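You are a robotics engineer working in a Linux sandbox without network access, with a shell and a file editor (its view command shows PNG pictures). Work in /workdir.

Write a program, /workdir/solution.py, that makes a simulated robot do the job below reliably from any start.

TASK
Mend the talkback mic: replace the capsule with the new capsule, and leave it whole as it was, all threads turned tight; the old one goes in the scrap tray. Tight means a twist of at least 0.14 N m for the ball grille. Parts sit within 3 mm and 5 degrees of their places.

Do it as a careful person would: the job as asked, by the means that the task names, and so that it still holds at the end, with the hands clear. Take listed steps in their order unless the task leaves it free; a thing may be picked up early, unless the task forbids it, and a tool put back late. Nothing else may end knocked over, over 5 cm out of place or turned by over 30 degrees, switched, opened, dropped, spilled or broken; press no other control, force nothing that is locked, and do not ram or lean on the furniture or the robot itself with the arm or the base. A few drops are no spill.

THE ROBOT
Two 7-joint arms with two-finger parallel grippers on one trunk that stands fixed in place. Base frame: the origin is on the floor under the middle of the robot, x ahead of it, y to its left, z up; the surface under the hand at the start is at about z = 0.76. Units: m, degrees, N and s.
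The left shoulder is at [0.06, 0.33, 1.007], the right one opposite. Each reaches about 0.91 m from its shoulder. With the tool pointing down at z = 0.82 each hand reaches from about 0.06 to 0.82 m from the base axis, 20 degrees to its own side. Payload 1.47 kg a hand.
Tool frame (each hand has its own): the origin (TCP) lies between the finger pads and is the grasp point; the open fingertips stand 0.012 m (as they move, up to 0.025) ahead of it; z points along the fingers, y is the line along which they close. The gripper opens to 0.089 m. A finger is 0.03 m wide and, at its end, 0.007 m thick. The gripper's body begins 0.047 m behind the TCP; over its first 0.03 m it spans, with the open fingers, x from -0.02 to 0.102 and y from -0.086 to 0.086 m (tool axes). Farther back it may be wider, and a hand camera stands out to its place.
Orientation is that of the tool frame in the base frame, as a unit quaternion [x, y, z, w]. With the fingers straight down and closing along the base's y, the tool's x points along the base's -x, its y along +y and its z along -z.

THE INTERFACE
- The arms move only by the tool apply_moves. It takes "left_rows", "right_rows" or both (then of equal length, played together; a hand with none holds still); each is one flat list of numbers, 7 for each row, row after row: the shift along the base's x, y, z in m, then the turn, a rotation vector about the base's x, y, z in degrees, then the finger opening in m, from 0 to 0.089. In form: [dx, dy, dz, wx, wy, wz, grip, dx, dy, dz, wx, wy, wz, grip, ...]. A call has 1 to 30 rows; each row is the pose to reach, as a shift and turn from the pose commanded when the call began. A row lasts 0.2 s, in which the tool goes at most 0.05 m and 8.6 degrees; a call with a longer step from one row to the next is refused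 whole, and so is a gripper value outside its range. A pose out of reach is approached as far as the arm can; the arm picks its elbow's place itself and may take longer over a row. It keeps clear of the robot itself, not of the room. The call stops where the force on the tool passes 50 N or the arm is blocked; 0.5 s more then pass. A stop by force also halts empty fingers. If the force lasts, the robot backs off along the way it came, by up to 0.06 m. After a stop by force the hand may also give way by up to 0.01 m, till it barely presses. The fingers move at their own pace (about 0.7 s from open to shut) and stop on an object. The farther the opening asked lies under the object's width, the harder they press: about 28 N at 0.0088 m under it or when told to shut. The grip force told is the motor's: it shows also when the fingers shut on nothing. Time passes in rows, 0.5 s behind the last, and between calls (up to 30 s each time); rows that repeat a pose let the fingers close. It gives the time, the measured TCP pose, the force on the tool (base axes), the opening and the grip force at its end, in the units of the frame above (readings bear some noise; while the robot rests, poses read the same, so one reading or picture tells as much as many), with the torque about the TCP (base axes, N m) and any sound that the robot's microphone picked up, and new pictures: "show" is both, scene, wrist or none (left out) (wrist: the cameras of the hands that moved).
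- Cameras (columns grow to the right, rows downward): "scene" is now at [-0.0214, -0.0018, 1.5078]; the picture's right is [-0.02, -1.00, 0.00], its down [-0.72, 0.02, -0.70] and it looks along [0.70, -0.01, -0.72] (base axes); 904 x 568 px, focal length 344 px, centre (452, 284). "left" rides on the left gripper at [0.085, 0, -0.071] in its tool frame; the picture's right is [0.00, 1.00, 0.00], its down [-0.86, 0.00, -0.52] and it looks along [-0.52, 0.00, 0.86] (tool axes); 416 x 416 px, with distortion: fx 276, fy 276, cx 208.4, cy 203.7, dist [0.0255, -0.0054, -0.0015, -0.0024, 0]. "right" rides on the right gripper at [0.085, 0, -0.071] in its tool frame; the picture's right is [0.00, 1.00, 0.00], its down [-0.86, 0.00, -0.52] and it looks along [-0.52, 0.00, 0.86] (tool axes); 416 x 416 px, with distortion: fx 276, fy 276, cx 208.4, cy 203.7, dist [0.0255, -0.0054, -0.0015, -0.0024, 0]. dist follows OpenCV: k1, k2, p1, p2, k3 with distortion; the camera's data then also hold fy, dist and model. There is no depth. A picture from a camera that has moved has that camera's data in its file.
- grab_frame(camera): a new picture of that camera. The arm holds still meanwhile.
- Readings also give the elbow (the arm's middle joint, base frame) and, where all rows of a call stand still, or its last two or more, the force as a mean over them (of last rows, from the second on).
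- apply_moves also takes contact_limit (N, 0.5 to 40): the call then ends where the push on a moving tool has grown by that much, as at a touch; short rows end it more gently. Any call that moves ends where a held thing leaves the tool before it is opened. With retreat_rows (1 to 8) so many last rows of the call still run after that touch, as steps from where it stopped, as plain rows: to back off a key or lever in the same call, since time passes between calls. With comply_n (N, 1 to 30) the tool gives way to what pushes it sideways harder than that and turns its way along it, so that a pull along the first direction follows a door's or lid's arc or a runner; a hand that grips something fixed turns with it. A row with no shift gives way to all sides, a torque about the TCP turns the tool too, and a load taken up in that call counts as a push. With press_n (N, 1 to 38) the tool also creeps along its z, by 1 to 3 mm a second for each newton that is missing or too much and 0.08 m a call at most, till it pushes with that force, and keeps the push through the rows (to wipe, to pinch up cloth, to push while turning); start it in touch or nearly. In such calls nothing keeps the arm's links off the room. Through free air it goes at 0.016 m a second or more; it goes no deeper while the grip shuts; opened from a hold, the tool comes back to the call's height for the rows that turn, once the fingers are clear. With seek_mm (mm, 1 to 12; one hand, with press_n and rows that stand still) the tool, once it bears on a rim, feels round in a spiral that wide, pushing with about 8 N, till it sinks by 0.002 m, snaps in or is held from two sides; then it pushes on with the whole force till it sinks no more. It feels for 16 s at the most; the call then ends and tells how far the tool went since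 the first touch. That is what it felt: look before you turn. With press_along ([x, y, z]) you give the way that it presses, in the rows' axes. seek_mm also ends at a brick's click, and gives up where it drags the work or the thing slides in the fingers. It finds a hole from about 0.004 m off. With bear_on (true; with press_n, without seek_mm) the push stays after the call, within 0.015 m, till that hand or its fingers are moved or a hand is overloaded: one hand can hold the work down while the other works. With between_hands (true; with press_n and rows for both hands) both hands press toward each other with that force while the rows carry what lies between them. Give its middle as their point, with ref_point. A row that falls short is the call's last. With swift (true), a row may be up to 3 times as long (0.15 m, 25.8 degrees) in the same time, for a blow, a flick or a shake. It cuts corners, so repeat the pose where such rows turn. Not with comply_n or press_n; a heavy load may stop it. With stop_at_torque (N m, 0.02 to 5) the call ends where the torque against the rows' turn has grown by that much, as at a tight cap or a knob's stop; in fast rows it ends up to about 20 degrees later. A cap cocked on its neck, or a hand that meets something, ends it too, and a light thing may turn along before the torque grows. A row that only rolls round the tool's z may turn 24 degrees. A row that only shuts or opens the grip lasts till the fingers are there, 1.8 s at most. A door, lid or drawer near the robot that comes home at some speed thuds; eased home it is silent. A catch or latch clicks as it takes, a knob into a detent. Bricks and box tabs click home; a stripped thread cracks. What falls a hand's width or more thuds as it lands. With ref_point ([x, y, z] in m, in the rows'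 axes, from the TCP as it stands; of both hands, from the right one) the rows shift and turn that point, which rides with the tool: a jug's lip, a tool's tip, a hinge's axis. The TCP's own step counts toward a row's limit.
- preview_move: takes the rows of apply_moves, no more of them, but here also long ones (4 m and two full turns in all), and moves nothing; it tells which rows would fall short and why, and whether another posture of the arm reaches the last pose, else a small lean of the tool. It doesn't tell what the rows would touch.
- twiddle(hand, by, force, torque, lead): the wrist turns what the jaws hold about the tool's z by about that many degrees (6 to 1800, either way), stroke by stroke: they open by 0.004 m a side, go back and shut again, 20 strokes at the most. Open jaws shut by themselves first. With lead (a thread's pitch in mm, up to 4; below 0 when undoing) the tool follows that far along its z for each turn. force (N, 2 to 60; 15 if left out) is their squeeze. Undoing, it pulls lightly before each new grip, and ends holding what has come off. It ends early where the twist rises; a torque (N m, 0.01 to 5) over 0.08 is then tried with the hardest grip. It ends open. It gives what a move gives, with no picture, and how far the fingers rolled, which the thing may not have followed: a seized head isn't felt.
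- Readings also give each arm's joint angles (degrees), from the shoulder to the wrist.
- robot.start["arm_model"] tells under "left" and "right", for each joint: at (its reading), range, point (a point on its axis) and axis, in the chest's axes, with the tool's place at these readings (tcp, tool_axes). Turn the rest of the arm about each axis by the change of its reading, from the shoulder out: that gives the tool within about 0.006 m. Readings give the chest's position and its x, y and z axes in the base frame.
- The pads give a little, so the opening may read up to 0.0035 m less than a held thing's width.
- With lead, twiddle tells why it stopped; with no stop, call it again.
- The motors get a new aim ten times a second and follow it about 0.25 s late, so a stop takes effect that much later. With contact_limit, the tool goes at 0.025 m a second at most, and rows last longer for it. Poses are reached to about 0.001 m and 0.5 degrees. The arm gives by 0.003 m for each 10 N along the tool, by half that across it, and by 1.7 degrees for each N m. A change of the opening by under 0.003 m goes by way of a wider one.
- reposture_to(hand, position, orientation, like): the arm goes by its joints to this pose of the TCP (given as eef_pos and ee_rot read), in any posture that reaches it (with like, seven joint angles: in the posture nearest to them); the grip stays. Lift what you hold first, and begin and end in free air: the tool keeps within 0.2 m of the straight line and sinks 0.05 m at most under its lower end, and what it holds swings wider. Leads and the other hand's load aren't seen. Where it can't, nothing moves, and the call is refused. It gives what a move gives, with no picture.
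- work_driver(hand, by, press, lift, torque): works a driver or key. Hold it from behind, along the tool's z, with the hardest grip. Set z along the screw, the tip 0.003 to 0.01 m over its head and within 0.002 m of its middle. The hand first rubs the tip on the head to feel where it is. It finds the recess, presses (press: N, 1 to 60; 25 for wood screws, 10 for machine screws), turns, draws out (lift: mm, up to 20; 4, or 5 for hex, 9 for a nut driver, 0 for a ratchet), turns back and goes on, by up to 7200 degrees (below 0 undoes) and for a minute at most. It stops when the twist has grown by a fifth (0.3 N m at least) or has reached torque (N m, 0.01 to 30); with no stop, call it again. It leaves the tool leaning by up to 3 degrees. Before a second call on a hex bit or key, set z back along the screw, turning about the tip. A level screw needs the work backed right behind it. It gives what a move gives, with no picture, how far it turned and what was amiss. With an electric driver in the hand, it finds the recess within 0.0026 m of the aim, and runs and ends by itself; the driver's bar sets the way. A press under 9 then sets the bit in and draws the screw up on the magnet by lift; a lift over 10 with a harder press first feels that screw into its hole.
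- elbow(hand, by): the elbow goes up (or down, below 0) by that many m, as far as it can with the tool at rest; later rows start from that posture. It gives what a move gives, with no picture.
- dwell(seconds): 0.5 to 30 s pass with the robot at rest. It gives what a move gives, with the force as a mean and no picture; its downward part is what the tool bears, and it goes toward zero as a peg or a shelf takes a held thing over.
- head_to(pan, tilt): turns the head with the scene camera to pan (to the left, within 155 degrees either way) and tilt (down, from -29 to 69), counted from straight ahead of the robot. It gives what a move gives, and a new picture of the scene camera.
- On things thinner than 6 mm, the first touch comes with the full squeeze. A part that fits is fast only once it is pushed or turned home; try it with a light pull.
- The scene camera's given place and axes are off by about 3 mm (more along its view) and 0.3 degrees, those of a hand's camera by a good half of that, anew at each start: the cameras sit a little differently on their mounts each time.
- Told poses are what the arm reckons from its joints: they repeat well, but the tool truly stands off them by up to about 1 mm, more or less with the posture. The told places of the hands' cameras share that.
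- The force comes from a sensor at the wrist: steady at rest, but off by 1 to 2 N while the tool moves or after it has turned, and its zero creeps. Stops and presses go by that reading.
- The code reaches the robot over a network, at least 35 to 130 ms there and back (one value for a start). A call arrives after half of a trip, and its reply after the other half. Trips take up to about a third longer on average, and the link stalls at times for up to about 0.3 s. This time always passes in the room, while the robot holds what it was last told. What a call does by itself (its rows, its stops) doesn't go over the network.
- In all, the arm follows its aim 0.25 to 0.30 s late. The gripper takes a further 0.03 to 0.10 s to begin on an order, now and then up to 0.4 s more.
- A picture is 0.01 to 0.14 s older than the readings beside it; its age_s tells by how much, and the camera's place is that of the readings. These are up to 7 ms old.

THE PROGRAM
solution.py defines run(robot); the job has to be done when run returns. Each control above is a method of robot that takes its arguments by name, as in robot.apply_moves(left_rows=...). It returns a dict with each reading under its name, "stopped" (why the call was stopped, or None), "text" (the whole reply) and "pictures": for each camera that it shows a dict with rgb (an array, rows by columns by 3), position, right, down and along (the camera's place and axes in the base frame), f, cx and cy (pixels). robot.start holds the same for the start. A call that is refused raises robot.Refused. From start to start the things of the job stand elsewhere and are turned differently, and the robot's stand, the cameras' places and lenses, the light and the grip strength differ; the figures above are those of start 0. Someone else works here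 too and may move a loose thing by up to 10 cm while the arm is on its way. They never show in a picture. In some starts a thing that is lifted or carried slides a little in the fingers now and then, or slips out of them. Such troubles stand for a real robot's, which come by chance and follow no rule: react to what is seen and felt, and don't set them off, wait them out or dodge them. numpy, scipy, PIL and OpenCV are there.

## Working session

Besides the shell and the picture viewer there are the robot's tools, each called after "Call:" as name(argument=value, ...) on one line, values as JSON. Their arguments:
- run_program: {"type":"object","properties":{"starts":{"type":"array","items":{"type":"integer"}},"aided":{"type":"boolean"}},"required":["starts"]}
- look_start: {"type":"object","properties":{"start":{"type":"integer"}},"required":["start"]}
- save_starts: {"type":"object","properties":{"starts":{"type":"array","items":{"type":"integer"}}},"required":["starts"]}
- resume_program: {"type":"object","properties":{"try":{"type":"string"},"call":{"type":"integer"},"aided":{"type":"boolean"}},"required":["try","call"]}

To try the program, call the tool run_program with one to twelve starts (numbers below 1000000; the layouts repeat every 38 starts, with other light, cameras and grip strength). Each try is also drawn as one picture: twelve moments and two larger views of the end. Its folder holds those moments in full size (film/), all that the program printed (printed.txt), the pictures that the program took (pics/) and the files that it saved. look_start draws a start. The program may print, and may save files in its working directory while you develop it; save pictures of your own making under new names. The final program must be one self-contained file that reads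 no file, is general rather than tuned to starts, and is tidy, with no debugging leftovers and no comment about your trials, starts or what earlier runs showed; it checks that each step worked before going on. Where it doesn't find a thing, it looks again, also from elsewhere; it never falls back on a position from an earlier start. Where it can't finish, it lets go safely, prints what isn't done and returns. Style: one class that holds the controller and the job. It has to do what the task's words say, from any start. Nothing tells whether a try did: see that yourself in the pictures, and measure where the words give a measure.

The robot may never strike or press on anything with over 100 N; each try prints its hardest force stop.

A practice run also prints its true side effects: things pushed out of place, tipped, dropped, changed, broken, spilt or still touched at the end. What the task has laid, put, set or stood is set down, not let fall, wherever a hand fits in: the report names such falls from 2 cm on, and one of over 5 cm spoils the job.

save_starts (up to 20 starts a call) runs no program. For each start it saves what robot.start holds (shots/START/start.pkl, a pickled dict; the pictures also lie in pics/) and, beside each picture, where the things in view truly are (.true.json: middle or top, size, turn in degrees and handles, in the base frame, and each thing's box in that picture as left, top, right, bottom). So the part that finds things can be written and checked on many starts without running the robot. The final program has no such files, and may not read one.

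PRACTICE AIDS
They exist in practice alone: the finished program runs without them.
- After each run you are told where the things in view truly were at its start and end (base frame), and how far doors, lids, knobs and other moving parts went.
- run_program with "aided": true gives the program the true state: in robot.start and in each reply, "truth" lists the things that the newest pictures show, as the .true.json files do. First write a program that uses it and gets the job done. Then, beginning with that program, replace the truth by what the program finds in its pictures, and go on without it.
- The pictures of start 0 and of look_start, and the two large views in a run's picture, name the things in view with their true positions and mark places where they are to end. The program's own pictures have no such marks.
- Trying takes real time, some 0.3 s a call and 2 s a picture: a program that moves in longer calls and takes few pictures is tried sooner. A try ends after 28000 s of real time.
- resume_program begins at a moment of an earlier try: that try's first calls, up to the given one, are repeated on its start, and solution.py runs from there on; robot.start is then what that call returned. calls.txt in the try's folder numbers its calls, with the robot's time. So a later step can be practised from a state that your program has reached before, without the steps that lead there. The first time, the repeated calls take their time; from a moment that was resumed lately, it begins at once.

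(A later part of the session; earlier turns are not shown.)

```bash
cd /workdir && sed -n 1,420p src/50_class.py
```

```text
# ---------------------------------------------------------------- the controller and the job

class MicMender:
    """Drives the robot through the repair; what it does next follows from what it sees."""

    def __init__(self, robot):
        self.robot, self.now, self.hand = robot, robot.start, "right"
        self.arms = {hand: arm_model(robot.start, hand) for hand in PARKING}
        self.opening = dict.fromkeys(PARKING, 0.089)
        self.holds = dict.fromkeys(PARKING)
        self.mounts = {hand: np.zeros(6) for hand in PARKING}
        self.wood = np.zeros(GRID.shape[:2], bool)
        self.bench = np.zeros(GRID.shape[:2], bool)
        self.mic = self.tray = self.top = None
        self.on_mic = "grille"
        self.loose, self.lost = {}, {}
        self.screwed = 0
        self.surveyed = self.snapped = self.swapped = self.scrapped = self.tight = False

    # -- readings

    @property
    def held(self):
        """The part in the working hand, in tool axes, or None."""
        return self.holds[self.hand]

    def read(self, what):
        return np.array(self.now[f"{self.hand}_{what}"])

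    def tool(self):
        return self.read("eef_pos"), from_quaternion(self.read("ee_rot"))

    def outward(self, point):
        """Bearing of a point from the working arm's shoulder."""
        return bearing(point - self.arms[self.hand].points[0])

    def seat(self, name, lift=0.0):
        """A part's place on the mic."""
        return thing_at(self.mic.centre + (SEAT[name] + lift) * UP)

    def capsule_inside(self):
        return "new" if self.swapped else "old"

    def perched(self):
        """The name of a part that rests loose on top of the mic, or None."""
        return next((name for name, thing in self.loose.items() if floor_under(thing.centre) > BENCH), None)

    def take_reply(self, reply):
        """Keep the readings, and listen for a capsule that snaps in or pops out."""
        self.now = reply
        heard = reply["text"].partition("heard:")[2]
        if "snap" in heard or "pop" in heard:
            self.snapped = heard.rfind("snap") > heard.rfind("pop")

    # -- obstacles

    def obstacles(self, without=None):
        """Height maps of the things of the job, and of the clutter (whatever isn't seen as wood)."""
        known, clutter = np.zeros(self.wood.shape, np.float32), self.bench & ~self.wood

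        def mark(region, height):
            known[region] = np.maximum(known[region], height)
            clutter[region] = False

        for radius, height in ((0.065, 0), (0.056, 0.016), (0.04, 0.025), (0.026, 0.096)):
            mark(disc(self.mic.centre, radius), height)
        if self.on_mic and self.on_mic != without:
            mark(disc(self.mic.centre, GRIP_WIDTH[self.on_mic] / 2 + CELL),
                 SEAT[self.on_mic] + PARTS[self.on_mic].profile[:, 1].max())
        if self.tray:
            beyond = (tray_coordinates(self.tray, GRID) - TRAY[:2] / 2).max(axis=-1)
            mark(beyond < 0.012, 0)
            mark(abs(beyond) < 0.006, TRAY[2])
        for name, thing in self.loose.items():
            radius = PARTS[name].radius
            mark(disc(thing.centre, radius + 0.008), 0)
            if name != without:
                mark(disc(thing.centre, radius), thing.centre[2] - BENCH + radius)
        clutter = cv2.morphologyEx(np.uint8(clutter), cv2.MORPH_OPEN, np.ones((3, 3)))
        bulk = cv2.distanceTransform(clutter, cv2.DIST_L2, 3) * CELL
        return known, cv2.dilate(clutter * np.minimum(0.04 + bulk, 0.12), np.ones((3, 3)))

    def body(self):
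        """Points of the working hand and of what it holds."""
        if self.held:
            part = part_points(PARTS[self.held.name], self.held)
            return np.vstack([hand_points(self.read("width")), part])
        return hand_points(self.opening[self.hand])

    def free_spot(self, hands=()):
        """A place on bare wood near the mic and within easy reach, far from all things and edges."""
        free = self.bench & (np.maximum(*self.obstacles()) == 0)
        room, inland = (cv2.distanceTransform(np.uint8(area), cv2.DIST_L2, 5) * CELL
                        for area in (free, self.bench))
        cost = (np.linalg.norm(GRID - self.mic.centre, axis=-1)
                - 5 * np.minimum(room, 0.085) - np.minimum(inland, 0.25))
        for hand in {"right", self.hand, *hands}:
            reach = np.linalg.norm((GRID - self.arms[hand].points[0])[..., :2], axis=-1)
            cost += 5 * np.maximum(abs(reach - 0.54) - 0.1, 0)
        return GRID[np.unravel_index(cost.argmin(), cost.shape)]

    # -- moving

    def play(self, poses, **options):
        """Send the tool through the poses; tell why it stopped early, or None."""
        for first in range(0, len(poses), 28):
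            (p0, r0), part = self.tool(), poses[first:first + 28]
            rows = [float(x) for p, r in part + part[-1:]
                    for x in (*(p - p0), *turn_of(r @ r0.T), self.opening[self.hand])]
            self.take_reply(self.robot.apply_moves(**{f"{self.hand}_rows": rows}, **options))
            stopped = self.now["stopped"]
            if self.held:
                self.check_hold()
            if stopped:
                return stopped
        return None

    def check_hold(self):
        name = self.held.name
        if self.now["stopped"]:
            self.take_reply(self.robot.dwell(seconds=0.6))
        if self.read("width") < 0.6 * GRIP_WIDTH[name]:
            self.lost[name] = self.tool()[0]
            self.holds[self.hand] = None
            raise Mishap(f"the {WORDS[name]} slipped out of the fingers")

    def move(self, pose, step=0.02, **options):
        """Go straight to a pose nearby."""
        return self.play(path_between(self.tool(), pose, False, step, 6), **options)

    def settle(self, pose):
        if np.linalg.norm(self.tool()[0] - pose[0]) > 0.0004:
            self.move(pose)

    def set_fingers(self, opening):
        self.opening[self.hand] = min(float(opening), 0.089)
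        self.play([self.tool()] * 3)

    def reaches(self, *poses):
        """Whether the arm can go from where it is through these poses."""
        joints, start = self.read("joint angles"), self.tool()
        for pose in poses:
            way = route(self.arms[self.hand], joints, start, pose)
            if way is None:
                return False
            joints, start = way[1], pose
        return True

    def way_to(self, end):
        """Poses of the lowest way to the end pose that clears everything on the bench, or None."""
        start, body, arm = self.tool(), self.body(), self.arms[self.hand]
        heights = np.maximum(*self.obstacles()) if self.mic else np.full(self.wood.shape, 0.2)
        least = [min(0.015, clearance(body, [pose], heights) - 0.003) for pose in (start, end)]

        def over(pose, level, inward):
            if level <= pose[0][2]:
                return pose
            return at_height(pose[0], level) - inward * heading(self.outward(pose[0])), pose[1]

        for level, inward in product(np.arange(0.80, 1.13, 0.04), (0, 0.07)):
            stops = [start, over(start, level, inward), over(end, level, inward), end]
            joints, poses = self.read("joint angles"), []
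            for a, b, margin in zip(stops, stops[1:], (least[0], 0.015, least[1])):
                if a is b:
                    continue
                way = clearance(body, [a, b], heights) >= margin and route(arm, joints, a, b)
                leg = way and path_between(a, b, way[0], 0.03, 7)
                if not way or clearance(body, leg, heights) < margin:
                    break
                joints, poses = way[1], poses + leg
            else:
                return poses
        return None

    def travel(self, pose, poses=None):
        poses = poses or self.way_to(pose)
        if poses is None:
            raise Mishap("there is no free way for the arm")
        if self.play(poses) or np.linalg.norm(self.tool()[0] - pose[0]) > 0.006:
            raise Mishap("the arm didn't get where it was sent")

    def park(self):
        """Take the hand out of the way, unwinding the arm if no plain way leads there."""
        (place, yaw), (p, r) = PARKING[self.hand], self.tool()
        pose = (np.array(place), hand_down(yaw))
        if np.linalg.norm(p - place) < 0.01:
            return
        if poses := self.way_to(pose):
            self.travel(pose, poses)
        else:
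            self.move((at_height(p, place[2]) - 0.07 * heading(self.outward(p)), r))
            self.take_reply(self.robot.reposture_to(hand=self.hand, position=place, like=EASY_POSTURE,
                                                    orientation=[*heading(yaw / 2).tolist(), 0.0]))

    def change_hand(self, hand):
        if hand != self.hand:
            self.park()
            self.hand = hand

    def touch_down(self, depth):
        """Lower the tool gently until it bears on something; tell whether it does."""
        return bool(self.move(moved(self.tool(), -depth * UP), 0.004, contact_limit=4))

    def reach_round(self, name, pose):
        """Bring the open fingers round a part, gently for the last stretch."""
        self.move(backed(pose, 0.038))
        if self.move(pose, 0.005, contact_limit=5):
            raise Mishap(f"the fingers met something on the way to the {WORDS[name]}")

    # -- looking

    def look(self):
        """A picture of the working hand's camera, which also tells how a held part sits."""
        picture = self.robot.grab_frame(camera=self.hand)["pictures"][self.hand]
        p, r = self.tool()
        view = remount(make_view(picture, r), self.mounts[self.hand])
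        for box in finger_boxes(self.read("width")):
            hide(view, p + fill_box(box, 1) @ r.T)
        if self.held:
            shape = PARTS[self.held.name]
            thing = fit_held(view, shape, in_room((p, r), self.held), r)
            if thing.edges > 0.6:
                self.note_held(self.held.name, thing)
            self.held.seen = thing.edges > 0.6
            hide(view, part_points(shape, in_room((p, r), self.held)))
        else:
            self.note_wood(view)
        return view

    def discount_mic(self, view, point, hide_base=False):
        """Keep the mic in a view from being taken for a part at a point, or from spoiling its outline."""
        points = part_points(MIC_WITH[self.on_mic], self.mic)
        low = points[:, 2] < floor_under(point) + 0.03
        view.materials["ground"][cover(view, points[low])] = 1
        if not low.all():
            hide(view, points[~low])
            if hide_base:
                hide(view, points[low])
        return view

    def note_wood(self, view):
        self.wood |= sample(view.materials["wood"] * view.clear, project(view, GRID)) > 0.6

    def look_at(self, point, distance=0.08, unlike=(), slant=25):
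        """Look at a point from a free place, from another direction than the views in unlike."""
        (known, clutter), body, out = self.obstacles(), self.body(), self.outward(point)
        now = wrap(bearing(self.tool()[1][:, 0]) - out)
        options = []
        for spin, lean, farther in product(range(-150, 151, 30), (0, 15, 30, 45), (0, 0.04, 0.08, 0.14)):
            r = hand_down(out + spin, lean, out)
            p = point - r @ [0.015, 0, distance + farther]
            eye = p + r @ HAND_CAMERA
            if all(angle(eye - point, view.eye - point) > 28 for view in unlike):
                cost = (lean / 40 + farther / 0.06 + abs(spin) / 300 + abs(spin - now) / 300
                        + max(0, slant - angle(eye - point, UP)) / 10)
                options.append((cost, (p, r), eye))
        for _, pose, eye in sorted(options, key=itemgetter(0)):
            sight = point + np.arange(0.055, 0.2, 0.005)[:, None] * unit(eye - point)
            if (clearance(sight, [(0, np.eye(3))], known) > 0
                    and clearance(body, [pose], np.maximum(known, clutter)) > 0.018
                    and self.reaches(pose) and (poses := self.way_to(pose))):
                self.travel(pose, poses)
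                return self.look()
        return None

    def survey(self):
        """Find the bench, the mic and the tray with the head, then calibrate the hand's camera."""
        for self.hand in ("left", "right"):
            self.park()
        for pan in (0, -20, 20):
            view = make_view(self.robot.head_to(pan=pan, tilt=48)["pictures"]["scene"])
            self.note_wood(view)
            mics = [mic for mic in spot(view, MIC_WITH["grille"], [0.62, 0, BENCH], 0.5) if mic.score > 0.3]
            self.mic, self.tray = mics[0] if mics else self.mic, self.tray or spot_tray(view)
            if self.mic and self.tray:
                break
        if not self.mic:
            raise Mishap("the mic isn't in sight")
        self.bench = bench_round(self.wood, self.mic.centre)
        self.calibrate()
        self.surveyed = True

    def calibrate(self):
        """Work out how the hand's camera sits on its mount, from several views of the mic."""
        views = [self.inspect_mic()]
        for _ in range(3):
            views += filter(None, [self.look_at(self.seat("grille").centre, unlike=views)])
        mic = self.mic
        for reach in (0.008, 0.004):
            mic = fit(views, MIC_WITH["grille"], mic, [0.01, 0.01, 0.0003], [0, 0, 0],
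                      mount=np.zeros(6), reach=reach)
        if mic.score < 0.65:
            raise Mishap("the views of the mic don't agree")
        self.mic, self.mounts[self.hand] = mic, mic.mount
        found = [thing for view in views
                 for thing in spot(remount(view, mic.mount), PARTS["new"], mic.centre, 0.3)]
        if found:
            self.loose["new"] = best_of(found)

    def read_mic(self, view):
        """Update the mic's place and what is on top of it; tell whether the view shows that well."""
        guesses = [self.mic]
        for _ in range(2):
            mic = best_of(fit_resting([view], *case) for case in product(MIC_WITH.values(), guesses))
            if mic.score > 0.6:
                break
            guesses = [mic] + spot(view, MIC_WITH[self.on_mic], self.mic.centre, 0.2)[:2]
        if mic.score < 0.35:
            return False
        shift, self.mic = gap(mic.centre, self.mic.centre), mic
        if mic.score < 0.6 or shift > 0.02:
            return False
        self.read_top(view)
        return True

    def read_top(self, view):
        """Note which part sits on the mic; one that is perched askew on it counts as loose."""
        tops = {name: fit_on_top(view, name, self.mic, name in self.lost) for name in PARTS}
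        name = max(tops, key=lambda name: tops[name].score)
        self.loose.pop(self.perched(), None)
        self.on_mic, self.top = None, tops[name]
        if self.top.score < 0.4:
            return
        if gap(self.top.centre, self.mic.centre) < 0.004 and angle(self.top.axis, UP) < 8:
            self.on_mic = name
            self.loose.pop(name, None)
        else:
            self.on_mic = self.capsule_inside() if name == "grille" else None
            self.loose[name] = self.top

    def inspect_mic(self):
        """Look at the mic until a view shows it well; return that view."""
        views = []
        for distance in (0.095, 0.095, 0.2, 0.095, 0.2, 0.095):
            top = self.mic.centre + (0.11 if self.on_mic == "grille" else 0.09) * UP
            view = self.look_at(top, distance, unlike=views[-1:])
            if view and self.read_mic(view):
                return view
            views += filter(None, [view])
        raise Mishap("the mic isn't where it was")

    def check_mic(self):
        """Measure the mic once more from where the hand is; it must not have moved."""
        view = self.look()
        mic = fit_resting([view], MIC_WITH[self.on_mic], self.mic)
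        if mic.edges < 0.6 or gap(mic.centre, self.mic.centre) > 0.004:
            raise Mishap("the mic has moved")
        if mic.score > 0.5 or sample(view.clear, project(view, [mic.centre + 0.085 * UP]))[0] > 0.5:
            self.mic = mic

    def find_tray(self):
        """Look at the tray and note its place; return the view."""
        middle = (self.tray or self.mic).centre
        for place in [middle] * 2 + [middle + 0.14 * heading(a) for a in range(90, 450, 60)]:
            view = self.look_at(place, 0.17, slant=0)
            if view and (tray := spot_tray(view)):
                self.tray = tray
                return view
        raise Mishap("the scrap tray isn't in sight")

    def look_for(self, name, point, **options):
        """No view or one view of a place where a loose part may be."""
        view = self.look_at(point, **options)
        return [self.discount_mic(view, point, hide_base=name == "grille")] if view else []

    def measure(self, name, point):
        """Measure a loose part near a point from two directions; return it (or None) and the views."""
        shape, views = PARTS[name], self.look_for(name, point)
        sightings = [spot(view, shape, point, 0.04) for view in views]
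        if not any(thing.score > 0.3 for things in sightings for thing in things):
            return None, views
        views += self.look_for(name, sightings[0][0].centre, unlike=views)
        sightings += [spot(view, shape, sightings[0][0].centre, 0.03) for view in views[1:]]
        thing = pin_down(views, shape, sightings)
        return thing if thing.score > 0.5 else None, views

    def locate(self, name):
        """Find a loose part: follow the best lead, or look round in ever wider rings."""
        leads = [thing_at(self.loose[name].centre, score=1)] if name in self.loose else []
        last = at_height(leads[0].centre if leads else self.lost.get(name, self.mic.centre), BENCH + 0.015)
        places = [thing_at(last + radius * heading(a), score=promise)
                  for radius, step, promise in ((0, 360, 0.55), (0.16, 72, 0.45), (0.34, 36, 0.36))
                  for a in range(0, 360, step) if self.bench[disc(last + radius * heading(a), 0.02)].any()]
        tried = []
        for _ in range(32):
            leads = [lead for lead in ranked(leads)
                     if sum(gap(lead.centre, point) < 0.02 for point in tried) < 1 + (lead.score > 0.5)]
            if leads and not (places and places[0].score > leads[0].score):
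                tried.append(point := leads.pop(0).centre)
                thing, views = self.measure(name, point)
                if thing:
                    self.loose[name] = thing
                    return thing
            elif places:
                views = self.look_for(name, point := places.pop(0).centre, distance=0.2, slant=0)
            else:
                break
            leads += [thing_at(thing.centre, score=thing.score - gap(thing.centre, last) / 4)
                      for view in views[-1:] for thing in spot(view, PARTS[name], at_height(point, BENCH), 0.25)
                      if thing.score > 0.33 and self.bench[disc(thing.centre, 0.01)].any()]
        raise Mishap(f"the {WORDS[name]} isn't in sight")

    def look_again(self, name):
        """Measure a loose part once more from where the hand is; it must not have moved."""
        before = self.loose[name]
        view = self.discount_mic(self.look(), before.centre)
        thing = fit([view], PARTS[name], before, [0.002, 0.002, 0.0003], [0.5, 0.5, 5])
        if thing.score < 0.35 or gap(thing.centre, before.centre) > 0.005:
            raise Mishap(f"the {WORDS[name]} has moved")
        self.loose[name] = thing
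        return thing

    def old_capsule_is_in_tray(self):
        views = [self.find_tray()]
        for _ in range(3):
            if area_not_red(views[-1], self.tray) > 40e-6:
                return True
            views += filter(None, [self.look_at(self.tray.centre + 0.015 * UP, 0.11, unlike=views)])
        return False
```

```bash
cd /workdir && sed -n 420,800p src/50_class.py
```

```text
        return False

    # -- picking up and putting down

    def note_held(self, name, thing):
        self.holds[self.hand] = in_tool(self.tool(), thing)
        self.held.name, self.held.seen = name, False
        self.loose.pop(name, None)
        self.lost.pop(name, None)

    def close_on(self, name):
        self.set_fingers(0)
        if not -0.004 < self.read("width") - GRIP_WIDTH[name] < 0.007:
            raise Mishap(f"the fingers didn't close on the {WORDS[name]}")

    def take_hold(self, name, thing):
        """Shut the fingers on a part, which centres it between them."""
        self.close_on(name)
        self.note_held(name, thing)
        self.held.centre[1] = 0
        self.held.axis[1] = round(self.held.axis[1])
        self.held.axis = unit(self.held.axis)

    def let_go(self):
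        """Open the fingers a little and draw them back."""
        self.holds[self.hand] = None
        self.set_fingers(max(self.read("width"), 0.026) + 0.016)
        self.move(backed(self.tool(), 0.055))

    def choose_grip(self, name, suits=None):
        """Tool axes of the handiest free grip on a loose part that suits what follows, or None."""
        known, clutter = self.obstacles(without=name)
        thing, body = self.loose[name], hand_points(GRIP_WIDTH[name] + 0.022)
        options = []
        for cost, r in grip_turns(name, thing):
            pose = grip_pose(name, thing, r)
            approach = [backed(pose, distance) for distance in (0, 0.02, 0.04)]
            if clearance(body, approach, known) > 0.001:
                cost += (abs(wrap(bearing(r[:, 0]) - self.outward(thing.centre))) / 150
                         + max(0, -clearance(body, approach, clutter)) / 0.005)
                options.append((cost, pose))
        for _, pose in sorted(options, key=itemgetter(0)):
            way = [backed(pose, 0.05), pose, moved(pose, 0.03 * UP)]
            if self.reaches(*way) and (not suits or suits(in_tool(pose, thing), *way)):
                return pose[1]
        return None

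    def pick(self, name, r):
        """Take a loose part with the tool axes r, looking twice more on the way in."""
        self.opening[self.hand] = GRIP_WIDTH[name] + 0.022
        self.travel(backed(grip_pose(name, self.loose[name], r), 0.05))
        self.reach_round(name, grip_pose(name, self.look_again(name), r))
        thing = self.look_again(name)
        self.settle(grip_pose(name, thing, r))
        self.take_hold(name, thing)
        self.move(moved(self.tool(), 0.03 * UP), 0.01)

    def fetch(self, name):
        """Take a loose part in any grip, with the left hand if the right one can't."""
        r = self.choose_grip(name)
        if r is None:
            self.change_hand("left")
            self.locate(name)
            r = self.choose_grip(name)
        if r is None:
            raise Mishap(f"neither hand can grip the {WORDS[name]}")
        self.pick(name, r)

    def put_down(self, place):
        """Set the held part down at a place: upright if the arm can, a capsule otherwise on its side."""
        name, heights, out = self.held.name, np.maximum(*self.obstacles()), self.outward(place)
        front, opened = self.body(), hand_points(self.read("width") + 0.016)
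        front = front[front[:, 2] > -0.03]
        options = []
        for spin, lean in product((0, -45, 45, -90, 90), range(-28, 65, 4)):
            r = hand_down(out + spin, lean, out + spin)
            tilt = angle(r @ self.held.axis, UP)
            unsteady = min(tilt, 180 - tilt if name == "grille" else 20 + abs(tilt - 90))
            options.append((unsteady + abs(lean) / 4 + abs(spin) / 20, r))
        for _, r in sorted(options, key=itemgetter(0)):
            pose = (at_height(place - r @ self.held.centre, place[2] - (front @ r.T)[:, 2].min()), r)
            above = moved(pose, 0.035 * UP)
            if (clearance(opened, [pose], heights) > -0.001 and self.reaches(above, pose)
                    and clearance(opened[opened[:, 2] < -0.045], [pose], heights) > 0.015):
                break
        else:
            raise Mishap(f"there is no way to set the {WORDS[name]} down")
        self.travel(above)
        self.look()
        touched = self.touch_down(0.047)
        if not touched or clearance(self.body(), [self.tool()], 0 * heights) > 0.012 + place[2] - BENCH:
            self.wood &= ~disc(place, 0.04)
            raise Mishap(f"the place for the {WORDS[name]} isn't free")
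        self.loose[name] = in_room(self.tool(), self.held)
        self.let_go()

    def put_aside(self):
        self.put_down(self.free_spot())
        self.change_hand("right")

    def turn_grille_over(self):
        """Pass the upturned grille from the right hand to the left, which stands it on its collar."""
        aim = thing_at(self.free_spot(["left"]) + 0.24 * UP, heading(90))
        self.travel(holding_pose(self.held, aim, hand_down(0, 90, 90)))
        self.look()
        thing = in_room(self.tool(), self.held)
        self.hand = "left"
        toward = bearing(-thing.axis)
        pose = grip_pose("grille", thing, hand_down(toward, 90, toward))
        self.opening[self.hand] = GRIP_WIDTH["grille"] + 0.026
        self.travel(backed(pose, 0.09))
        self.reach_round("grille", pose)
        self.take_hold("grille", thing)
        self.hand = "right"
        self.let_go()
        self.change_hand("left")
        self.put_aside()

    # -- work on top of the mic

    def square_over_mic(self, yaw):
        return grip_pose(self.on_mic, self.seat(self.on_mic), hand_down(yaw))

    def reach_round_top(self):
        """Bring the open fingers round the part on top of the mic, square and centred."""
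        yaw = self.outward(self.mic.centre)
        self.opening[self.hand] = GRIP_WIDTH[self.on_mic] + 0.024
        self.travel(backed(self.square_over_mic(yaw), 0.065 if self.on_mic == "grille" else 0.04))
        self.check_mic()
        self.reach_round(self.on_mic, self.square_over_mic(yaw))
        self.check_mic()
        self.settle(self.square_over_mic(yaw))

    def open_round_grille(self):
        self.set_fingers(GRIP_WIDTH["grille"] + 0.02)
        self.move(self.square_over_mic(bearing(self.tool()[1][:, 0])))

    def turn_pressed(self, step):
        """Turn the grille clockwise in steps, pressing the mic on the bench; yield each step's twist."""
        idle_twist, idle_push = self.read("torque")[2], self.read("wrist_force")[2]
        lowest = self.tool()[0][2] - 0.005
        self.close_on("grille")
        self.move(moved(self.tool(), -0.003 * UP))
        for _ in range(16):
            p, r = self.tool()
            missing = 6 - (self.read("wrist_force")[2] - idle_push) if p[2] > lowest else 0
            self.play([(p - 0.0002 * max(missing, 0) * UP, turn(-step * UP) @ r)] * 2)
            yield np.sign(step) * (self.read("torque")[2] - idle_twist)

    def spin_grille(self, way):
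        """Spin the grille on (way 1) or off (-1); tell why the spinning stopped, if it did."""
        for _ in range(3):
            self.take_reply(self.robot.twiddle(hand=self.hand, by=720 * way, force=20, torque=0.08,
                                               lead=THREAD_PITCH * way))
            self.opening[self.hand] = 0 if self.read("gripper_force") > 5 else float(self.read("width"))
            self.screwed += self.now["fingers rolled"]
            if self.now["stopped"]:
                break
        return self.now["stopped"] or ""

    def has_room_at_mic(self, name, pose):
        """Whether the hand, opened round a seated part, stays off the mic and well above the bench."""
        heights = np.maximum(self.obstacles(without=self.on_mic)[0], 0.05)
        return clearance(hand_points(GRIP_WIDTH[name] + 0.016), [pose], heights) > -0.001

    def pose_over_seat(self, held, name, lift, *before):
        """A tool pose from which the arm can lower a part upright onto its seat, or None."""
        for spin in sorted(range(-180, 180, 30), key=abs):
            pose = holding_pose(held, self.seat(name), hand_down(self.outward(self.mic.centre) + spin))
            over = moved(pose, lift * UP)
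            if self.has_room_at_mic(name, pose) and self.reaches(*before, over, pose):
                return over
        return None

    def carry_to_mic(self, lift):
        """Bring the held part over its seat."""
        self.inspect_mic()
        over = self.pose_over_seat(self.held, self.held.name, lift)
        if over is None:
            raise Mishap(f"the {WORDS[self.held.name]} can't be put on the mic in this grip")
        self.travel(over)

    def line_up(self, lift):
        """Measure the mic and the held part again, and hold the part upright right over its seat."""
        self.check_mic()
        name = self.held.name
        pose = holding_pose(self.held, self.seat(name, lift), self.tool()[1])
        if not self.held.seen or not self.has_room_at_mic(name, moved(pose, -lift * UP)):
            raise Mishap(f"the {WORDS[name]} sits oddly in the fingers")
        self.move(moved(pose, max(0, self.tool()[0][2] - pose[0][2]) * UP))
        self.move(pose, 0.01)
        self.settle(pose)

    def proud(self):
        """How far the held part stands above its seat."""
        return in_room(self.tool(), self.held).centre[2] - BENCH - SEAT[self.held.name]

    def push_home(self):
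        """Press the held capsule into the socket, feeling for the hole if it bears on the rim."""
        options = {"press_n": 12, "press_along": [0, 0, -1]}
        if not self.snapped and self.proud() > 0.003:
            self.play([self.tool()] * 4, seek_mm=5, **options)
        if not self.snapped:
            self.play([self.tool()] * 8, **options)
            self.snapped |= self.proud() < 0.002

    # -- the steps of the job

    def take_grille_off(self):
        self.reach_round_top()
        twists = []
        for twist in self.turn_pressed(-7):
            twists.append(twist)
            if len(twists) > 5 and max(twists[-3:]) < 0.08:
                break
        else:
            raise Mishap("the grille doesn't come loose")
        self.open_round_grille()
        if "come off" not in self.spin_grille(-1):
            raise Mishap("the grille is still on its thread")
        self.note_held("grille", in_room(self.tool(), thing_at([0, 0, 0.005], -UP)))
        self.on_mic, self.screwed = self.capsule_inside(), 0
        self.move(moved(self.tool(), 0.045 * UP), 0.008)
        self.put_aside()

    def pull_old_capsule(self):
        self.find_tray()
        self.reach_round_top()
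        self.take_hold("old", self.seat("old"))
        self.on_mic, self.snapped = None, False
        self.move(moved(self.tool(), 0.03 * UP), 0.003)
        self.scrap_held_capsule()

    def scrap_held_capsule(self):
        self.put_down(self.tray.centre + 0.004 * UP)
        self.change_hand("right")
        self.scrapped = self.old_capsule_is_in_tray()

    def fetch_old_capsule(self):
        self.scrapped = self.old_capsule_is_in_tray()
        if not self.scrapped:
            self.locate("old")
            self.fetch("old")
            self.scrap_held_capsule()

    def fit_new_capsule(self):
        self.locate("new")
        r = self.choose_grip("new", lambda held, *way: self.pose_over_seat(held, "new", 0.03, *way))
        if r is None:
            self.fetch("new")
            self.put_aside()
            return
        self.pick("new", r)
        self.carry_to_mic(0.025)
        for _ in range(3):
            self.line_up(0.014)
            self.touch_down(0.016)
            self.push_home()
            if self.snapped:
                break
            self.move(moved(self.tool(), (0.025 - self.proud()) * UP), 0.005)
        else:
            raise Mishap("the new capsule didn't go into the socket")
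        self.on_mic = "new"
        self.let_go()

    def reseat_new_capsule(self):
        self.reach_round_top()
        self.take_hold("new", self.top)
        self.push_home()
        self.let_go()

    def put_grille_on(self):
        self.locate("grille")
        self.fetch("grille")
        if self.hand == "left":
            self.put_aside()
            return
        if self.held.axis[2] > -0.3:
            self.turn_grille_over()
            return
        self.carry_to_mic(0.055)
        for _ in range(3):
            self.line_up(0.034)
            self.touch_down(0.036)
            if self.proud() < 0.007:
                break
            self.move(moved(self.tool(), (0.055 - self.proud()) * UP), 0.008)
        else:
            raise Mishap("the grille didn't go over the capsule")
        self.on_mic = "grille"
        self.let_go()

    def screw_grille_tight(self):
        self.reach_round_top()
        runs_home = "rose" in self.spin_grille(1) and self.screwed > LEAST_THREAD
        self.open_round_grille()
        if not runs_home:
            self.let_go()
            self.take_grille_off()
            raise Mishap("the grille's thread didn't take")
        self.tight = any(twist > 1.5 * GRILLE_TWIST for twist in self.turn_pressed(5))
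        self.let_go()
        if not self.tight:
            raise Mishap("the grille isn't tight yet")

    def clear_top(self, name):
        self.locate(name)
        self.fetch(name)
        self.put_aside()

    def next_step(self):
        """Look at the mic and do what is due; tell whether all is done."""
        if not self.surveyed:
            self.survey()
        self.inspect_mic()
        self.swapped = self.on_mic == "new" or (self.swapped and self.on_mic == "grille")
        if name := self.perched():
            self.clear_top(name)
        elif self.on_mic == "grille" and not (self.swapped and self.snapped):
            self.take_grille_off()
        elif self.on_mic == "old":
            self.pull_old_capsule()
        elif not self.scrapped:
            self.fetch_old_capsule()
        elif self.on_mic is None:
            self.fit_new_capsule()
        elif not self.snapped:
            self.reseat_new_capsule()
        elif self.on_mic == "new":
            self.put_grille_on()
        elif not self.tight:
            self.screw_grille_tight()
        else:
            self.scrapped = self.old_capsule_is_in_tray()
            return self.scrapped
        return False

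    def clear_hands(self):
        """Get both hands clear of the work, setting down what they still hold."""
        for hand in sorted(PARKING, key=lambda hand: bool(self.holds[hand])):
            self.hand = hand
            if self.held:
                self.move(moved(self.tool(), 0.04 * UP), 0.01)
                self.put_down(self.free_spot())
            elif self.tool()[0][2] < BENCH + 0.2:
                self.let_go()
            self.park()
        self.hand = "right"

    def mend(self):
        """Do step after step; after a mishap, clear the hands and go on from what is seen."""
        clear, done, mishaps = True, False, []
        for _ in range(40):
            try:
                if not clear:
                    self.clear_hands()
                clear, done = True, self.next_step()
            except (Mishap, self.robot.Refused) as mishap:
                print(f"Setback: {mishap}.")
                mishaps.append(str(mishap))
                clear = False
            if done or any(mishaps.count(mishap) > 4 for mishap in mishaps):
                break
        for _ in range(3):
            with suppress(Mishap, self.robot.Refused):
                self.clear_hands()
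        self.report()

    def report(self):
        undone = [words for words, done in (
            ("the new capsule isn't fast in the mic", self.swapped and self.snapped),
            ("the ball grille isn't screwed tight over it", self.tight),
            ("the old capsule isn't in the scrap tray", self.scrapped)) if not done]
        print("Not done: " + "; ".join(undone) + "." if undone else "The mic is mended.")


def run(robot):
    MicMender(robot).mend()
```

```bash
cd /workdir && cat src/00_head.py src/10_geom.py src/15_hand.py src/20_cam.py src/22_colour.py src/25_lathe.py src/30_parts.py
```

```text
"""Replace the capsule of the talkback mic and screw its ball grille tight again."""

from contextlib import suppress
from itertools import product
from operator import itemgetter
from types import SimpleNamespace

import cv2
import numpy as np

UP = np.array([0.0, 0.0, 1.0])
BENCH = 0.76
MOUNT_ERROR = np.array([0.0015, 0.0015, 0.003, 0.2, 0.2, 0.2])
CELL = 0.005
GRID = np.stack(np.broadcast_arrays(np.arange(0.1, 1.25, CELL)[:, None], np.arange(-0.9, 0.7, CELL), BENCH),
                axis=-1)
PARKING = {"left": ([0.28, 0.36, 1.08], 5), "right": ([0.30, -0.42, 1.08], -15)}
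EASY_POSTURE = [0, -50, 0, 135, 0, 90, 0]
HAND_CAMERA = np.array([0.085, 0, -0.071])
GRILLE_TWIST = 0.14
THREAD_PITCH = 1.0
LEAST_THREAD = 850
WORDS = {"grille": "ball grille", "old": "old capsule", "new": "new capsule"}


class Mishap(Exception):
    """A step didn't work; looking again and trying again may mend it."""


# ---------------------------------------------------------------- geometry

def unit(v):
    return v / np.maximum(np.linalg.norm(v, axis=-1, keepdims=True), 1e-12)


def heading(degrees):
    return np.array([np.cos(np.radians(degrees)), np.sin(np.radians(degrees)), 0.0])


def bearing(v):
    return np.degrees(np.arctan2(v[1], v[0]))


def wrap(degrees):
    return (degrees + 180) % 360 - 180


def angle(a, b):
    return np.degrees(np.arctan2(np.linalg.norm(np.cross(a, b)), a @ b))


def gap(a, b):
    """Distance between two points as seen from above."""
    return np.hypot(a[0] - b[0], a[1] - b[1])


def at_height(p, z):
    return np.array([p[0], p[1], z])


def turn(rotvec):
    """Rotation matrix of a rotation vector in degrees."""
    return cv2.Rodrigues(np.radians(np.asarray(rotvec, float)))[0]


def turn_of(matrix):
    return np.degrees(cv2.Rodrigues(np.ascontiguousarray(matrix))[0].ravel())


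def from_quaternion(q):
    v = np.asarray(q[:3], float)
    return turn(unit(v) * 2 * np.degrees(np.arctan2(np.linalg.norm(v), q[3])))


def swing(a, b):
    """Smallest rotation vector that takes direction a to direction b."""
    return unit(np.cross(a, b)) * angle(a, b)


def frame_round(axis):
    """Axes (as columns) whose third is the given one."""
    first = unit(np.cross(axis, [1, 0, 0] if abs(axis[0]) < 0.9 else [0, 1, 0]))
    return np.column_stack([first, np.cross(axis, first), axis])


def hand_down(yaw, lean=0.0, toward=0.0):
    """Tool axes: fingers down with the camera at yaw, then leaning toward a bearing."""
    return turn(lean * heading(toward - 90)) @ turn(yaw * UP) @ np.diag([1.0, -1.0, -1.0])


def path_between(start, end, long_way, step, step_angle):
    """Tool poses from start to end, with the roll made the short or the long way round."""
    (p0, r0), (p1, r1) = start, end
    s0, s1 = swing(-UP, r0[:, 2]), swing(-UP, r1[:, 2])
    yaw0, yaw1 = bearing(turn(-s0) @ r0[:, 0]), bearing(turn(-s1) @ r1[:, 0])
    roll = wrap(yaw1 - yaw0)
    if long_way:
        roll -= np.copysign(360, roll)
    count = int(max(np.linalg.norm(p1 - p0) / step,
                    (np.linalg.norm(s1 - s0) + abs(roll)) / step_angle)) + 1
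    return [(p0 + k * (p1 - p0), turn(s0 + k * (s1 - s0)) @ hand_down(yaw0 + k * roll))
            for k in np.arange(1, count + 1) / count]


# ---------------------------------------------------------------- the arm

def arm_model(start, hand):
    told = start["arm_model"][hand]
    chest, axes = np.array(start["chest position"]), np.array(start["chest axes"])
    return SimpleNamespace(at=np.array(told["at"]), limits=np.array(told["range"]).T,
                           points=chest + np.array(told["point"]) @ axes,
                           axes=unit(np.array(told["axis"]) @ axes),
                           tcp=chest + np.array(told["tcp"]) @ axes,
                           tool=turn(turn_of((np.array(told["tool_axes"]) @ axes).T)))


def forward(arm, joints):
    """Tool place, tool axes and Jacobian at these joint angles."""
    r, t, points, axes = np.eye(3), np.zeros(3), [], []
    for point, axis, change in zip(arm.points, arm.axes, joints - arm.at):
        points.append(r @ point + t)
        axes.append(r @ axis)
        r = r @ turn(axis * change)
        t = points[-1] - r @ point
    tcp, axes = r @ arm.tcp + t, np.array(axes)
    return tcp, r @ arm.tool, np.vstack([np.cross(axes, tcp - points).T, 0.3 * axes.T])


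def follow(arm, joints, poses):
    """Joint angles after the tool has followed these poses, or None where the arm can't."""
    for p, r in poses:
        before = joints
        for _ in range(8):
            tcp, tool, jacobian = forward(arm, joints)
            error = np.r_[p - tcp, 0.3 * np.radians(turn_of(r @ tool.T))]
            if np.linalg.norm(error) < 5e-4:
                break
            joints = joints + np.degrees(
                jacobian.T @ np.linalg.solve(jacobian @ jacobian.T + 2e-4 * np.eye(6), error))
        else:
            return None
        low, high = np.minimum(arm.limits[0] + 4, before), np.maximum(arm.limits[1] - 4, before)
        if (joints < low).any() or (joints > high).any() or abs(joints - before).max() > 45:
            return None
    return joints


def route(arm, joints, start, end):
    """(long_way, joint angles at the end) of a way that the arm can go, or None."""
    for long_way in (False, True):
        reached = follow(arm, joints, path_between(start, end, long_way, 0.06, 15))
        if reached is not None:
            return long_way, reached
    return None


def fingertip(opening):
    """How far the fingertips stand ahead of the TCP."""
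    return np.interp(opening, [0.026, 0.052, 0.07, 0.089], [0.0245, 0.022, 0.018, 0.012])


def finger_boxes(opening):
    """Boxes (low and high corner, tool axes) round the fingers and their links."""
    half, tip = opening / 2, fingertip(opening)
    one_side = np.array([[[-0.015, half, tip - 0.02], [0.015, half + 0.008, tip]],
                         [[-0.015, half, tip - 0.04], [0.015, half + 0.014, tip - 0.02]],
                         [[-0.018, half, -0.047], [0.018, half + 0.03, tip - 0.04]]])
    return [*one_side, *(one_side * [1, -1, 1])]


def fill_box(box, spacing):
    ticks = [np.linspace(a, b, int(abs(b - a) / spacing) + 2) for a, b in zip(*box)]
    return np.stack(np.meshgrid(*ticks), axis=-1).reshape(-1, 3)


def hand_points(opening):
    """Points all over the fingers, the gripper's body, its camera and wherever the wrist may be."""
    body = [[[-0.025, -0.075, -0.08], [0.025, 0.075, -0.047]],
            [[0.025, -0.045, -0.1], [0.102, 0.045, -0.047]],
            [[-0.042, -0.05, -0.2], [0.042, 0.05, -0.08]]]
    wrist = [radius * heading(a) + z * UP for a in range(0, 360, 12)
             for radius, z in ((0.076, -0.19), (0.115, -0.21), (0.135, -0.247), (0.115, -0.285))]
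    return np.vstack([fill_box(box, 0.008) for box in finger_boxes(opening)]
                     + [fill_box(box, 0.022) for box in body] + wrist)


def clearance(points, poses, heights):
    """How far these points of the tool stay above a map of heights, over all the poses."""
    placed = np.vstack([p + points @ r.T for p, r in poses])
    cells = np.clip(np.int32((placed[:, :2] - GRID[0, 0, :2]) / CELL + 0.5), 0, np.array(heights.shape) - 1)
    return (placed[:, 2] - BENCH - heights[cells[:, 0], cells[:, 1]]).min()


def moved(pose, shift):
    return pose[0] + shift, pose[1]


def backed(pose, distance):
    return moved(pose, -distance * pose[1][:, 2])


# ---------------------------------------------------------------- cameras

def make_view(picture, tool_axes=np.eye(3)):
    """A picture with its camera; colours are relative to the wood of the bench."""
    rgb = cv2.GaussianBlur(picture["rgb"].astype(np.float32), (0, 0), 0.7)
    red, green, blue = rgb.transpose(2, 0, 1) + 1
    woody = (red > 50) & (red < 250) & (abs(green / red - 0.73) < 0.18) & (blue / red < 0.6)
    wood = np.median(rgb[woody], axis=0) if woody.mean() > 0.03 else np.float32([150, 110, 55])
    colour = rgb / wood
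    r, g, b = colour.transpose(2, 0, 1)
    view = SimpleNamespace(
        rgb=picture["rgb"], colour=colour, materials=material_maps(colour), clear=np.ones_like(r),
        contrast=np.dstack([0.6 * r, 2 * (g - r), 0.7 * (b - r)]),
        told_eye=np.array(picture["position"]), tool_axes=tool_axes,
        told_axes=np.array([picture["right"], picture["down"], picture["along"]]),
        focal=np.array([picture["f"], picture.get("fy", picture["f"])]),
        middle=np.array([picture["cx"], picture["cy"]]), size=np.array(rgb.shape[1::-1]),
        distortion=np.array(picture.get("dist", np.zeros(5)), float))
    return remount(view, np.zeros(6))


def remount(view, mount):
    """Correct the camera's told place by a shift (m) and a turn (degrees) in tool axes."""
    view.eye = view.told_eye + view.tool_axes @ mount[:3]
    view.axes = view.told_axes @ turn(view.tool_axes @ mount[3:]).T
    return view


def distort(view, flat):
    x, y = flat[..., 0], flat[..., 1]
    k1, k2, p1, p2, k3 = view.distortion
    rr = np.minimum(x * x + y * y, 2.0)
    gain = 1 + rr * (k1 + rr * (k2 + rr * k3))
    return np.stack([x * gain + 2 * p1 * x * y + p2 * (rr + 2 * x * x),
                     y * gain + 2 * p2 * x * y + p1 * (rr + 2 * y * y)], axis=-1)


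def project(view, points):
    d = (np.asarray(points) - view.eye) @ view.axes.T
    return view.middle + view.focal * distort(view, d[..., :2] / np.maximum(d[..., 2:], 1e-3))


def rays(view, pixels):
    flat = seen = (np.asarray(pixels) - view.middle) / view.focal
    for _ in range(3):
        flat = flat + seen - distort(view, flat)
    return unit(flat @ view.axes[:2] + view.axes[2])


def on_level(view, pixels, z):
    d = rays(view, pixels)
    return view.eye + d * (z - view.eye[2]) / np.minimum(d[..., 2:], -1e-3)


def sample(image, pixels):
    """Interpolated values of an image; zero outside it."""
    grid = np.float32(pixels).reshape(len(pixels), -1, 2)
    values = cv2.remap(image, grid[..., 0], grid[..., 1], cv2.INTER_LINEAR)
    return values.reshape(pixels.shape[:-1] + image.shape[2:])


def cover(view, points):
    """The pixels of the convex body round these points, with a small border."""
    hull = cv2.convexHull(np.int32(np.clip(project(view, points), -2000, 2000)))
    mask = cv2.fillConvexPoly(np.zeros(view.clear.shape, np.uint8), hull, 1)
    return cv2.polylines(mask, [hull], True, 1, 7) > 0


def hide(view, points):
    view.clear[cover(view, points)] = 0


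def between(x, a, b, c=1e3, d=2e3):
    """1 from b to c, fading to 0 at a and at d."""
    return np.clip(np.minimum((x - a) / (b - a), (d - x) / (d - c)), 0, 1)


def material_maps(colour):
    """How well each pixel suits each material, from 0 to 1."""
    r, g, b = np.log(colour + 0.02).transpose(2, 0, 1)
    green, blue, light = g - r, b - r, (r + g) / 2
    maps = {
        "wood": between(green, -0.2, -0.1, 0.12, 0.2) * between(blue, -0.45, -0.3, 0.22, 0.38)
        * between(light, -1.9, -1.4),
        "slate": between(blue, 0.35, 0.6, 1.05, 1.3) * between(-light, 0.1, 0.5),
        "mesh": between(blue, 0.25, 0.45, 0.8, 0.95) * between(light, -1.5, -1.1),
        "blue": between(blue - green, 0.1, 0.5) * between(blue - 1.6 * green, -0.05, 0.2)
        * between(blue, 0.1, 0.4) * between(light, -2.3, -1.8),
        "brown": between(green, -0.75, -0.55, -0.2, -0.08) * between(-light, 0.2, 0.6),
        "black": np.maximum(between(-light, 0.7, 1.2), between(blue, 0.15, 0.4) * between(-light, 0, 0.7))
        * between(-blue, -1.2, -0.8),
        "gold": between(green, -0.25, -0.12) * between(light, -1.6, -1.1)
        * np.maximum(between(-blue, -0.6, -0.1), between(light, 0.1, 0.4)),
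        "grey": between(green, -0.1, 0.0, 0.3, 0.4) * between(blue, -0.1, 0.15, 0.8, 1.0),
        "red": between(-green, 0.45, 0.7),
    }
    maps["ground"] = np.max([maps["wood"], maps["red"], 0.7 * maps["grey"] * between(light, -0.9, -0.5)], axis=0)
    return maps


def lathe(rows, colour, steady=(0,), leaning=()):
    """A turned part from rows of radius (mm), height (mm) and the material from there on.

    steady are the tilts at which it rests by itself, leaning those at which it needs a prop.
    """
    profile = np.array([row[:2] for row in rows], float) / 1000
    middle = (profile[:, 1].min() + profile[:, 1].max()) / 2
    return SimpleNamespace(profile=profile, materials=[row[2] for row in rows[:-1]], colour=colour,
                           steady=steady, leaning=leaning, middle=middle,
                           radius=np.linalg.norm(profile - [0, middle], axis=1).max())


def cast(shape, origin, directions):
    """Distance to the part along each ray, and the segment hit; all in the part's own axes."""
    (r0, h0), (r1, h1) = shape.profile[:-1].T, shape.profile[1:].T
    rise = np.where(abs(h1 - h0) < 1e-6, 1e-6, h1 - h0)
    slope, dz = (r1 - r0) / rise, directions[:, 2:]
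    radius = r0 + slope * (origin[2] - h0)
    a = 1 - dz ** 2 - (slope * dz) ** 2
    b = (directions[:, :2] @ origin[:2])[:, None] - radius * slope * dz
    c = origin[:2] @ origin[:2] - radius ** 2
    with np.errstate(all="ignore"):
        root = np.sqrt(b * b - a * c)
        t = np.stack([(-b - root) / a, (-b + root) / a])
        along = (origin[2] + t * dz - h0) / rise
        t = np.where((along >= 0) & (along <= 1) & (t > 0), t, np.inf).min(axis=0)
    return t.min(axis=1), t.argmin(axis=1)


def surface(shape, places):
    """Points of the part from rows of (place along the profile, angle round the axis)."""
    radius, height = (np.interp(places[:, 0], np.arange(len(column)), column)
                      for column in shape.profile.T)
    return np.column_stack([radius * np.cos(places[:, 1]), radius * np.sin(places[:, 1]), height])


def outline(shape, origin, spacing=0.002):
    """Places on the part's visible edges, and neighbours of them along these edges."""
    profile = shape.profile
    steps = np.diff(profile, axis=0)
    normals = unit(steps[:, ::-1] * [1, -1])
    facing = normals[:, 0] * np.hypot(*origin[:2])
    limit = ((profile[:-1] - [0, origin[2]]) * normals).sum(axis=1)
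    rows = []
    for i in range(1, len(steps)):
        around = np.linspace(-np.pi, np.pi, int(2 * np.pi * profile[i, 0] / spacing) + 1, False)
        below, above = (facing[j] * np.cos(around) > limit[j] for j in (i - 1, i))
        marked = shape.materials[i - 1] != shape.materials[i]
        rows += [(i, t, 0, 0.01) for t in around[(below != above) | (below & above & marked)]]
    for i in np.flatnonzero(abs(limit) < abs(facing)):
        count = max(1, round(np.linalg.norm(steps[i]) / spacing))
        rows += [(i + (k + 0.5) / count, side * np.arccos(limit[i] / facing[i]), 0.01, 0)
                 for k in range(count) for side in (-1, 1)]
    rows = np.array(rows) + [0, np.arctan2(origin[1], origin[0]), 0, 0]
    offsets = surface(shape, rows) - origin
    rows = rows[cast(shape, origin, unit(offsets))[0] > np.linalg.norm(offsets, axis=1) - 0.002]
    return rows[:, :2], rows[:, :2] + rows[:, 2:]


def find_edges(view, pixels, normals, reach):
    """Offset along each normal to the most likely edge nearby, and that edge's strength."""
    offsets = np.arange(-reach - 1, reach + 1.01, 0.5)
    line = pixels[:, None] + offsets[:, None] * normals[:, None]
    along = normals[:, None, ::-1] * [1, -1]
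    values = sum(sample(view.contrast, line + k * along) for k in (-1.5, 0, 1.5)) / 3
    slope, offsets = np.linalg.norm(values[:, 2:] - values[:, :-2], axis=2), offsets[1:-1]
    best = np.clip((slope * np.exp(-0.5 * (offsets / reach) ** 2)).argmax(axis=1), 1, len(offsets) - 2)
    before, peak, after = (slope[np.arange(len(best)), best + k] for k in (-1, 0, 1))
    is_peak = (peak >= before) & (peak >= after)
    fraction = 0.25 * (before - after) / np.minimum(before - 2 * peak + after, -1e-6)
    return offsets[best] + fraction * is_peak, peak * is_peak


def capsule_rows(side, top):
    return [(0, -15.5, "brass"), (5.5, -15.5, "brass"), (5.5, -6, "black"), (13, -6, "black"),
            (13, 0.9, side), (13, 14.5, side), (12, 15.5, side), (10.1, 15.5, top), (0, 15.5, None)]


def raised(rows, by):
    return [(radius, height + by, material) for radius, height, material in rows]


STAND = [(0, 0, "slate"), (50.6, 0, "slate"), (50.6, 10.5, "slate"), (49.1, 13.9, "slate"),
         (8.4, 25.3, "chrome"), (8.4, 37.2, "slate"), (17.8, 52.2, "slate"), (20.1, 84.6, "chrome")]
NECK = [(20.1, 86.7, "chrome"), (16, 86.7, "chrome"), (16, 96, "chrome")]
SOCKET = [(6.5, 96, "black"), (6.5, 87, "black"), (0, 87, None)]
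COLLAR = [(0, 22, "black"), (17.8, 5, "black"), (17.8, -14, "chrome"), (17.8, -26, "rim"),
          (20.1, -26, "chrome")]
BALL = [(20.1, -14.1, "mesh"), (26, -3.1, "chrome"), (26.3, -3.1, "chrome"), (26.3, 5.1, "mesh")] + [
    (25.6 * np.cos(a), 0.6 + 25.6 * np.sin(a), "mesh") for a in np.radians(np.linspace(20, 90, 7))]
OLD, NEW = capsule_rows("brown", "grey"), capsule_rows("blue", "gold")

PARTS = {"grille": lathe(COLLAR + BALL, "mesh", (0, 180), (30, 60, 90, 120, 150)),
         "old": lathe(OLD, "brown", (0, 90, 180), (30, 60, 120, 150)),
         "new": lathe(NEW, "blue", (0, 90, 180), (30, 60, 120, 150))}
NECK_TOP = 0.096
SEAT = {"grille": 0.114, "old": 0.1025, "new": 0.1025}
MIC_WITH = {"grille": lathe(STAND + raised(BALL, 114), "slate"),
            "old": lathe(STAND + NECK + raised(OLD[3:], 102.5), "slate"),
            "new": lathe(STAND + NECK + raised(NEW[3:], 102.5), "slate"),
            None: lathe(STAND + NECK + SOCKET, "slate")}
TRAY = np.array([0.11, 0.09, 0.024])
```

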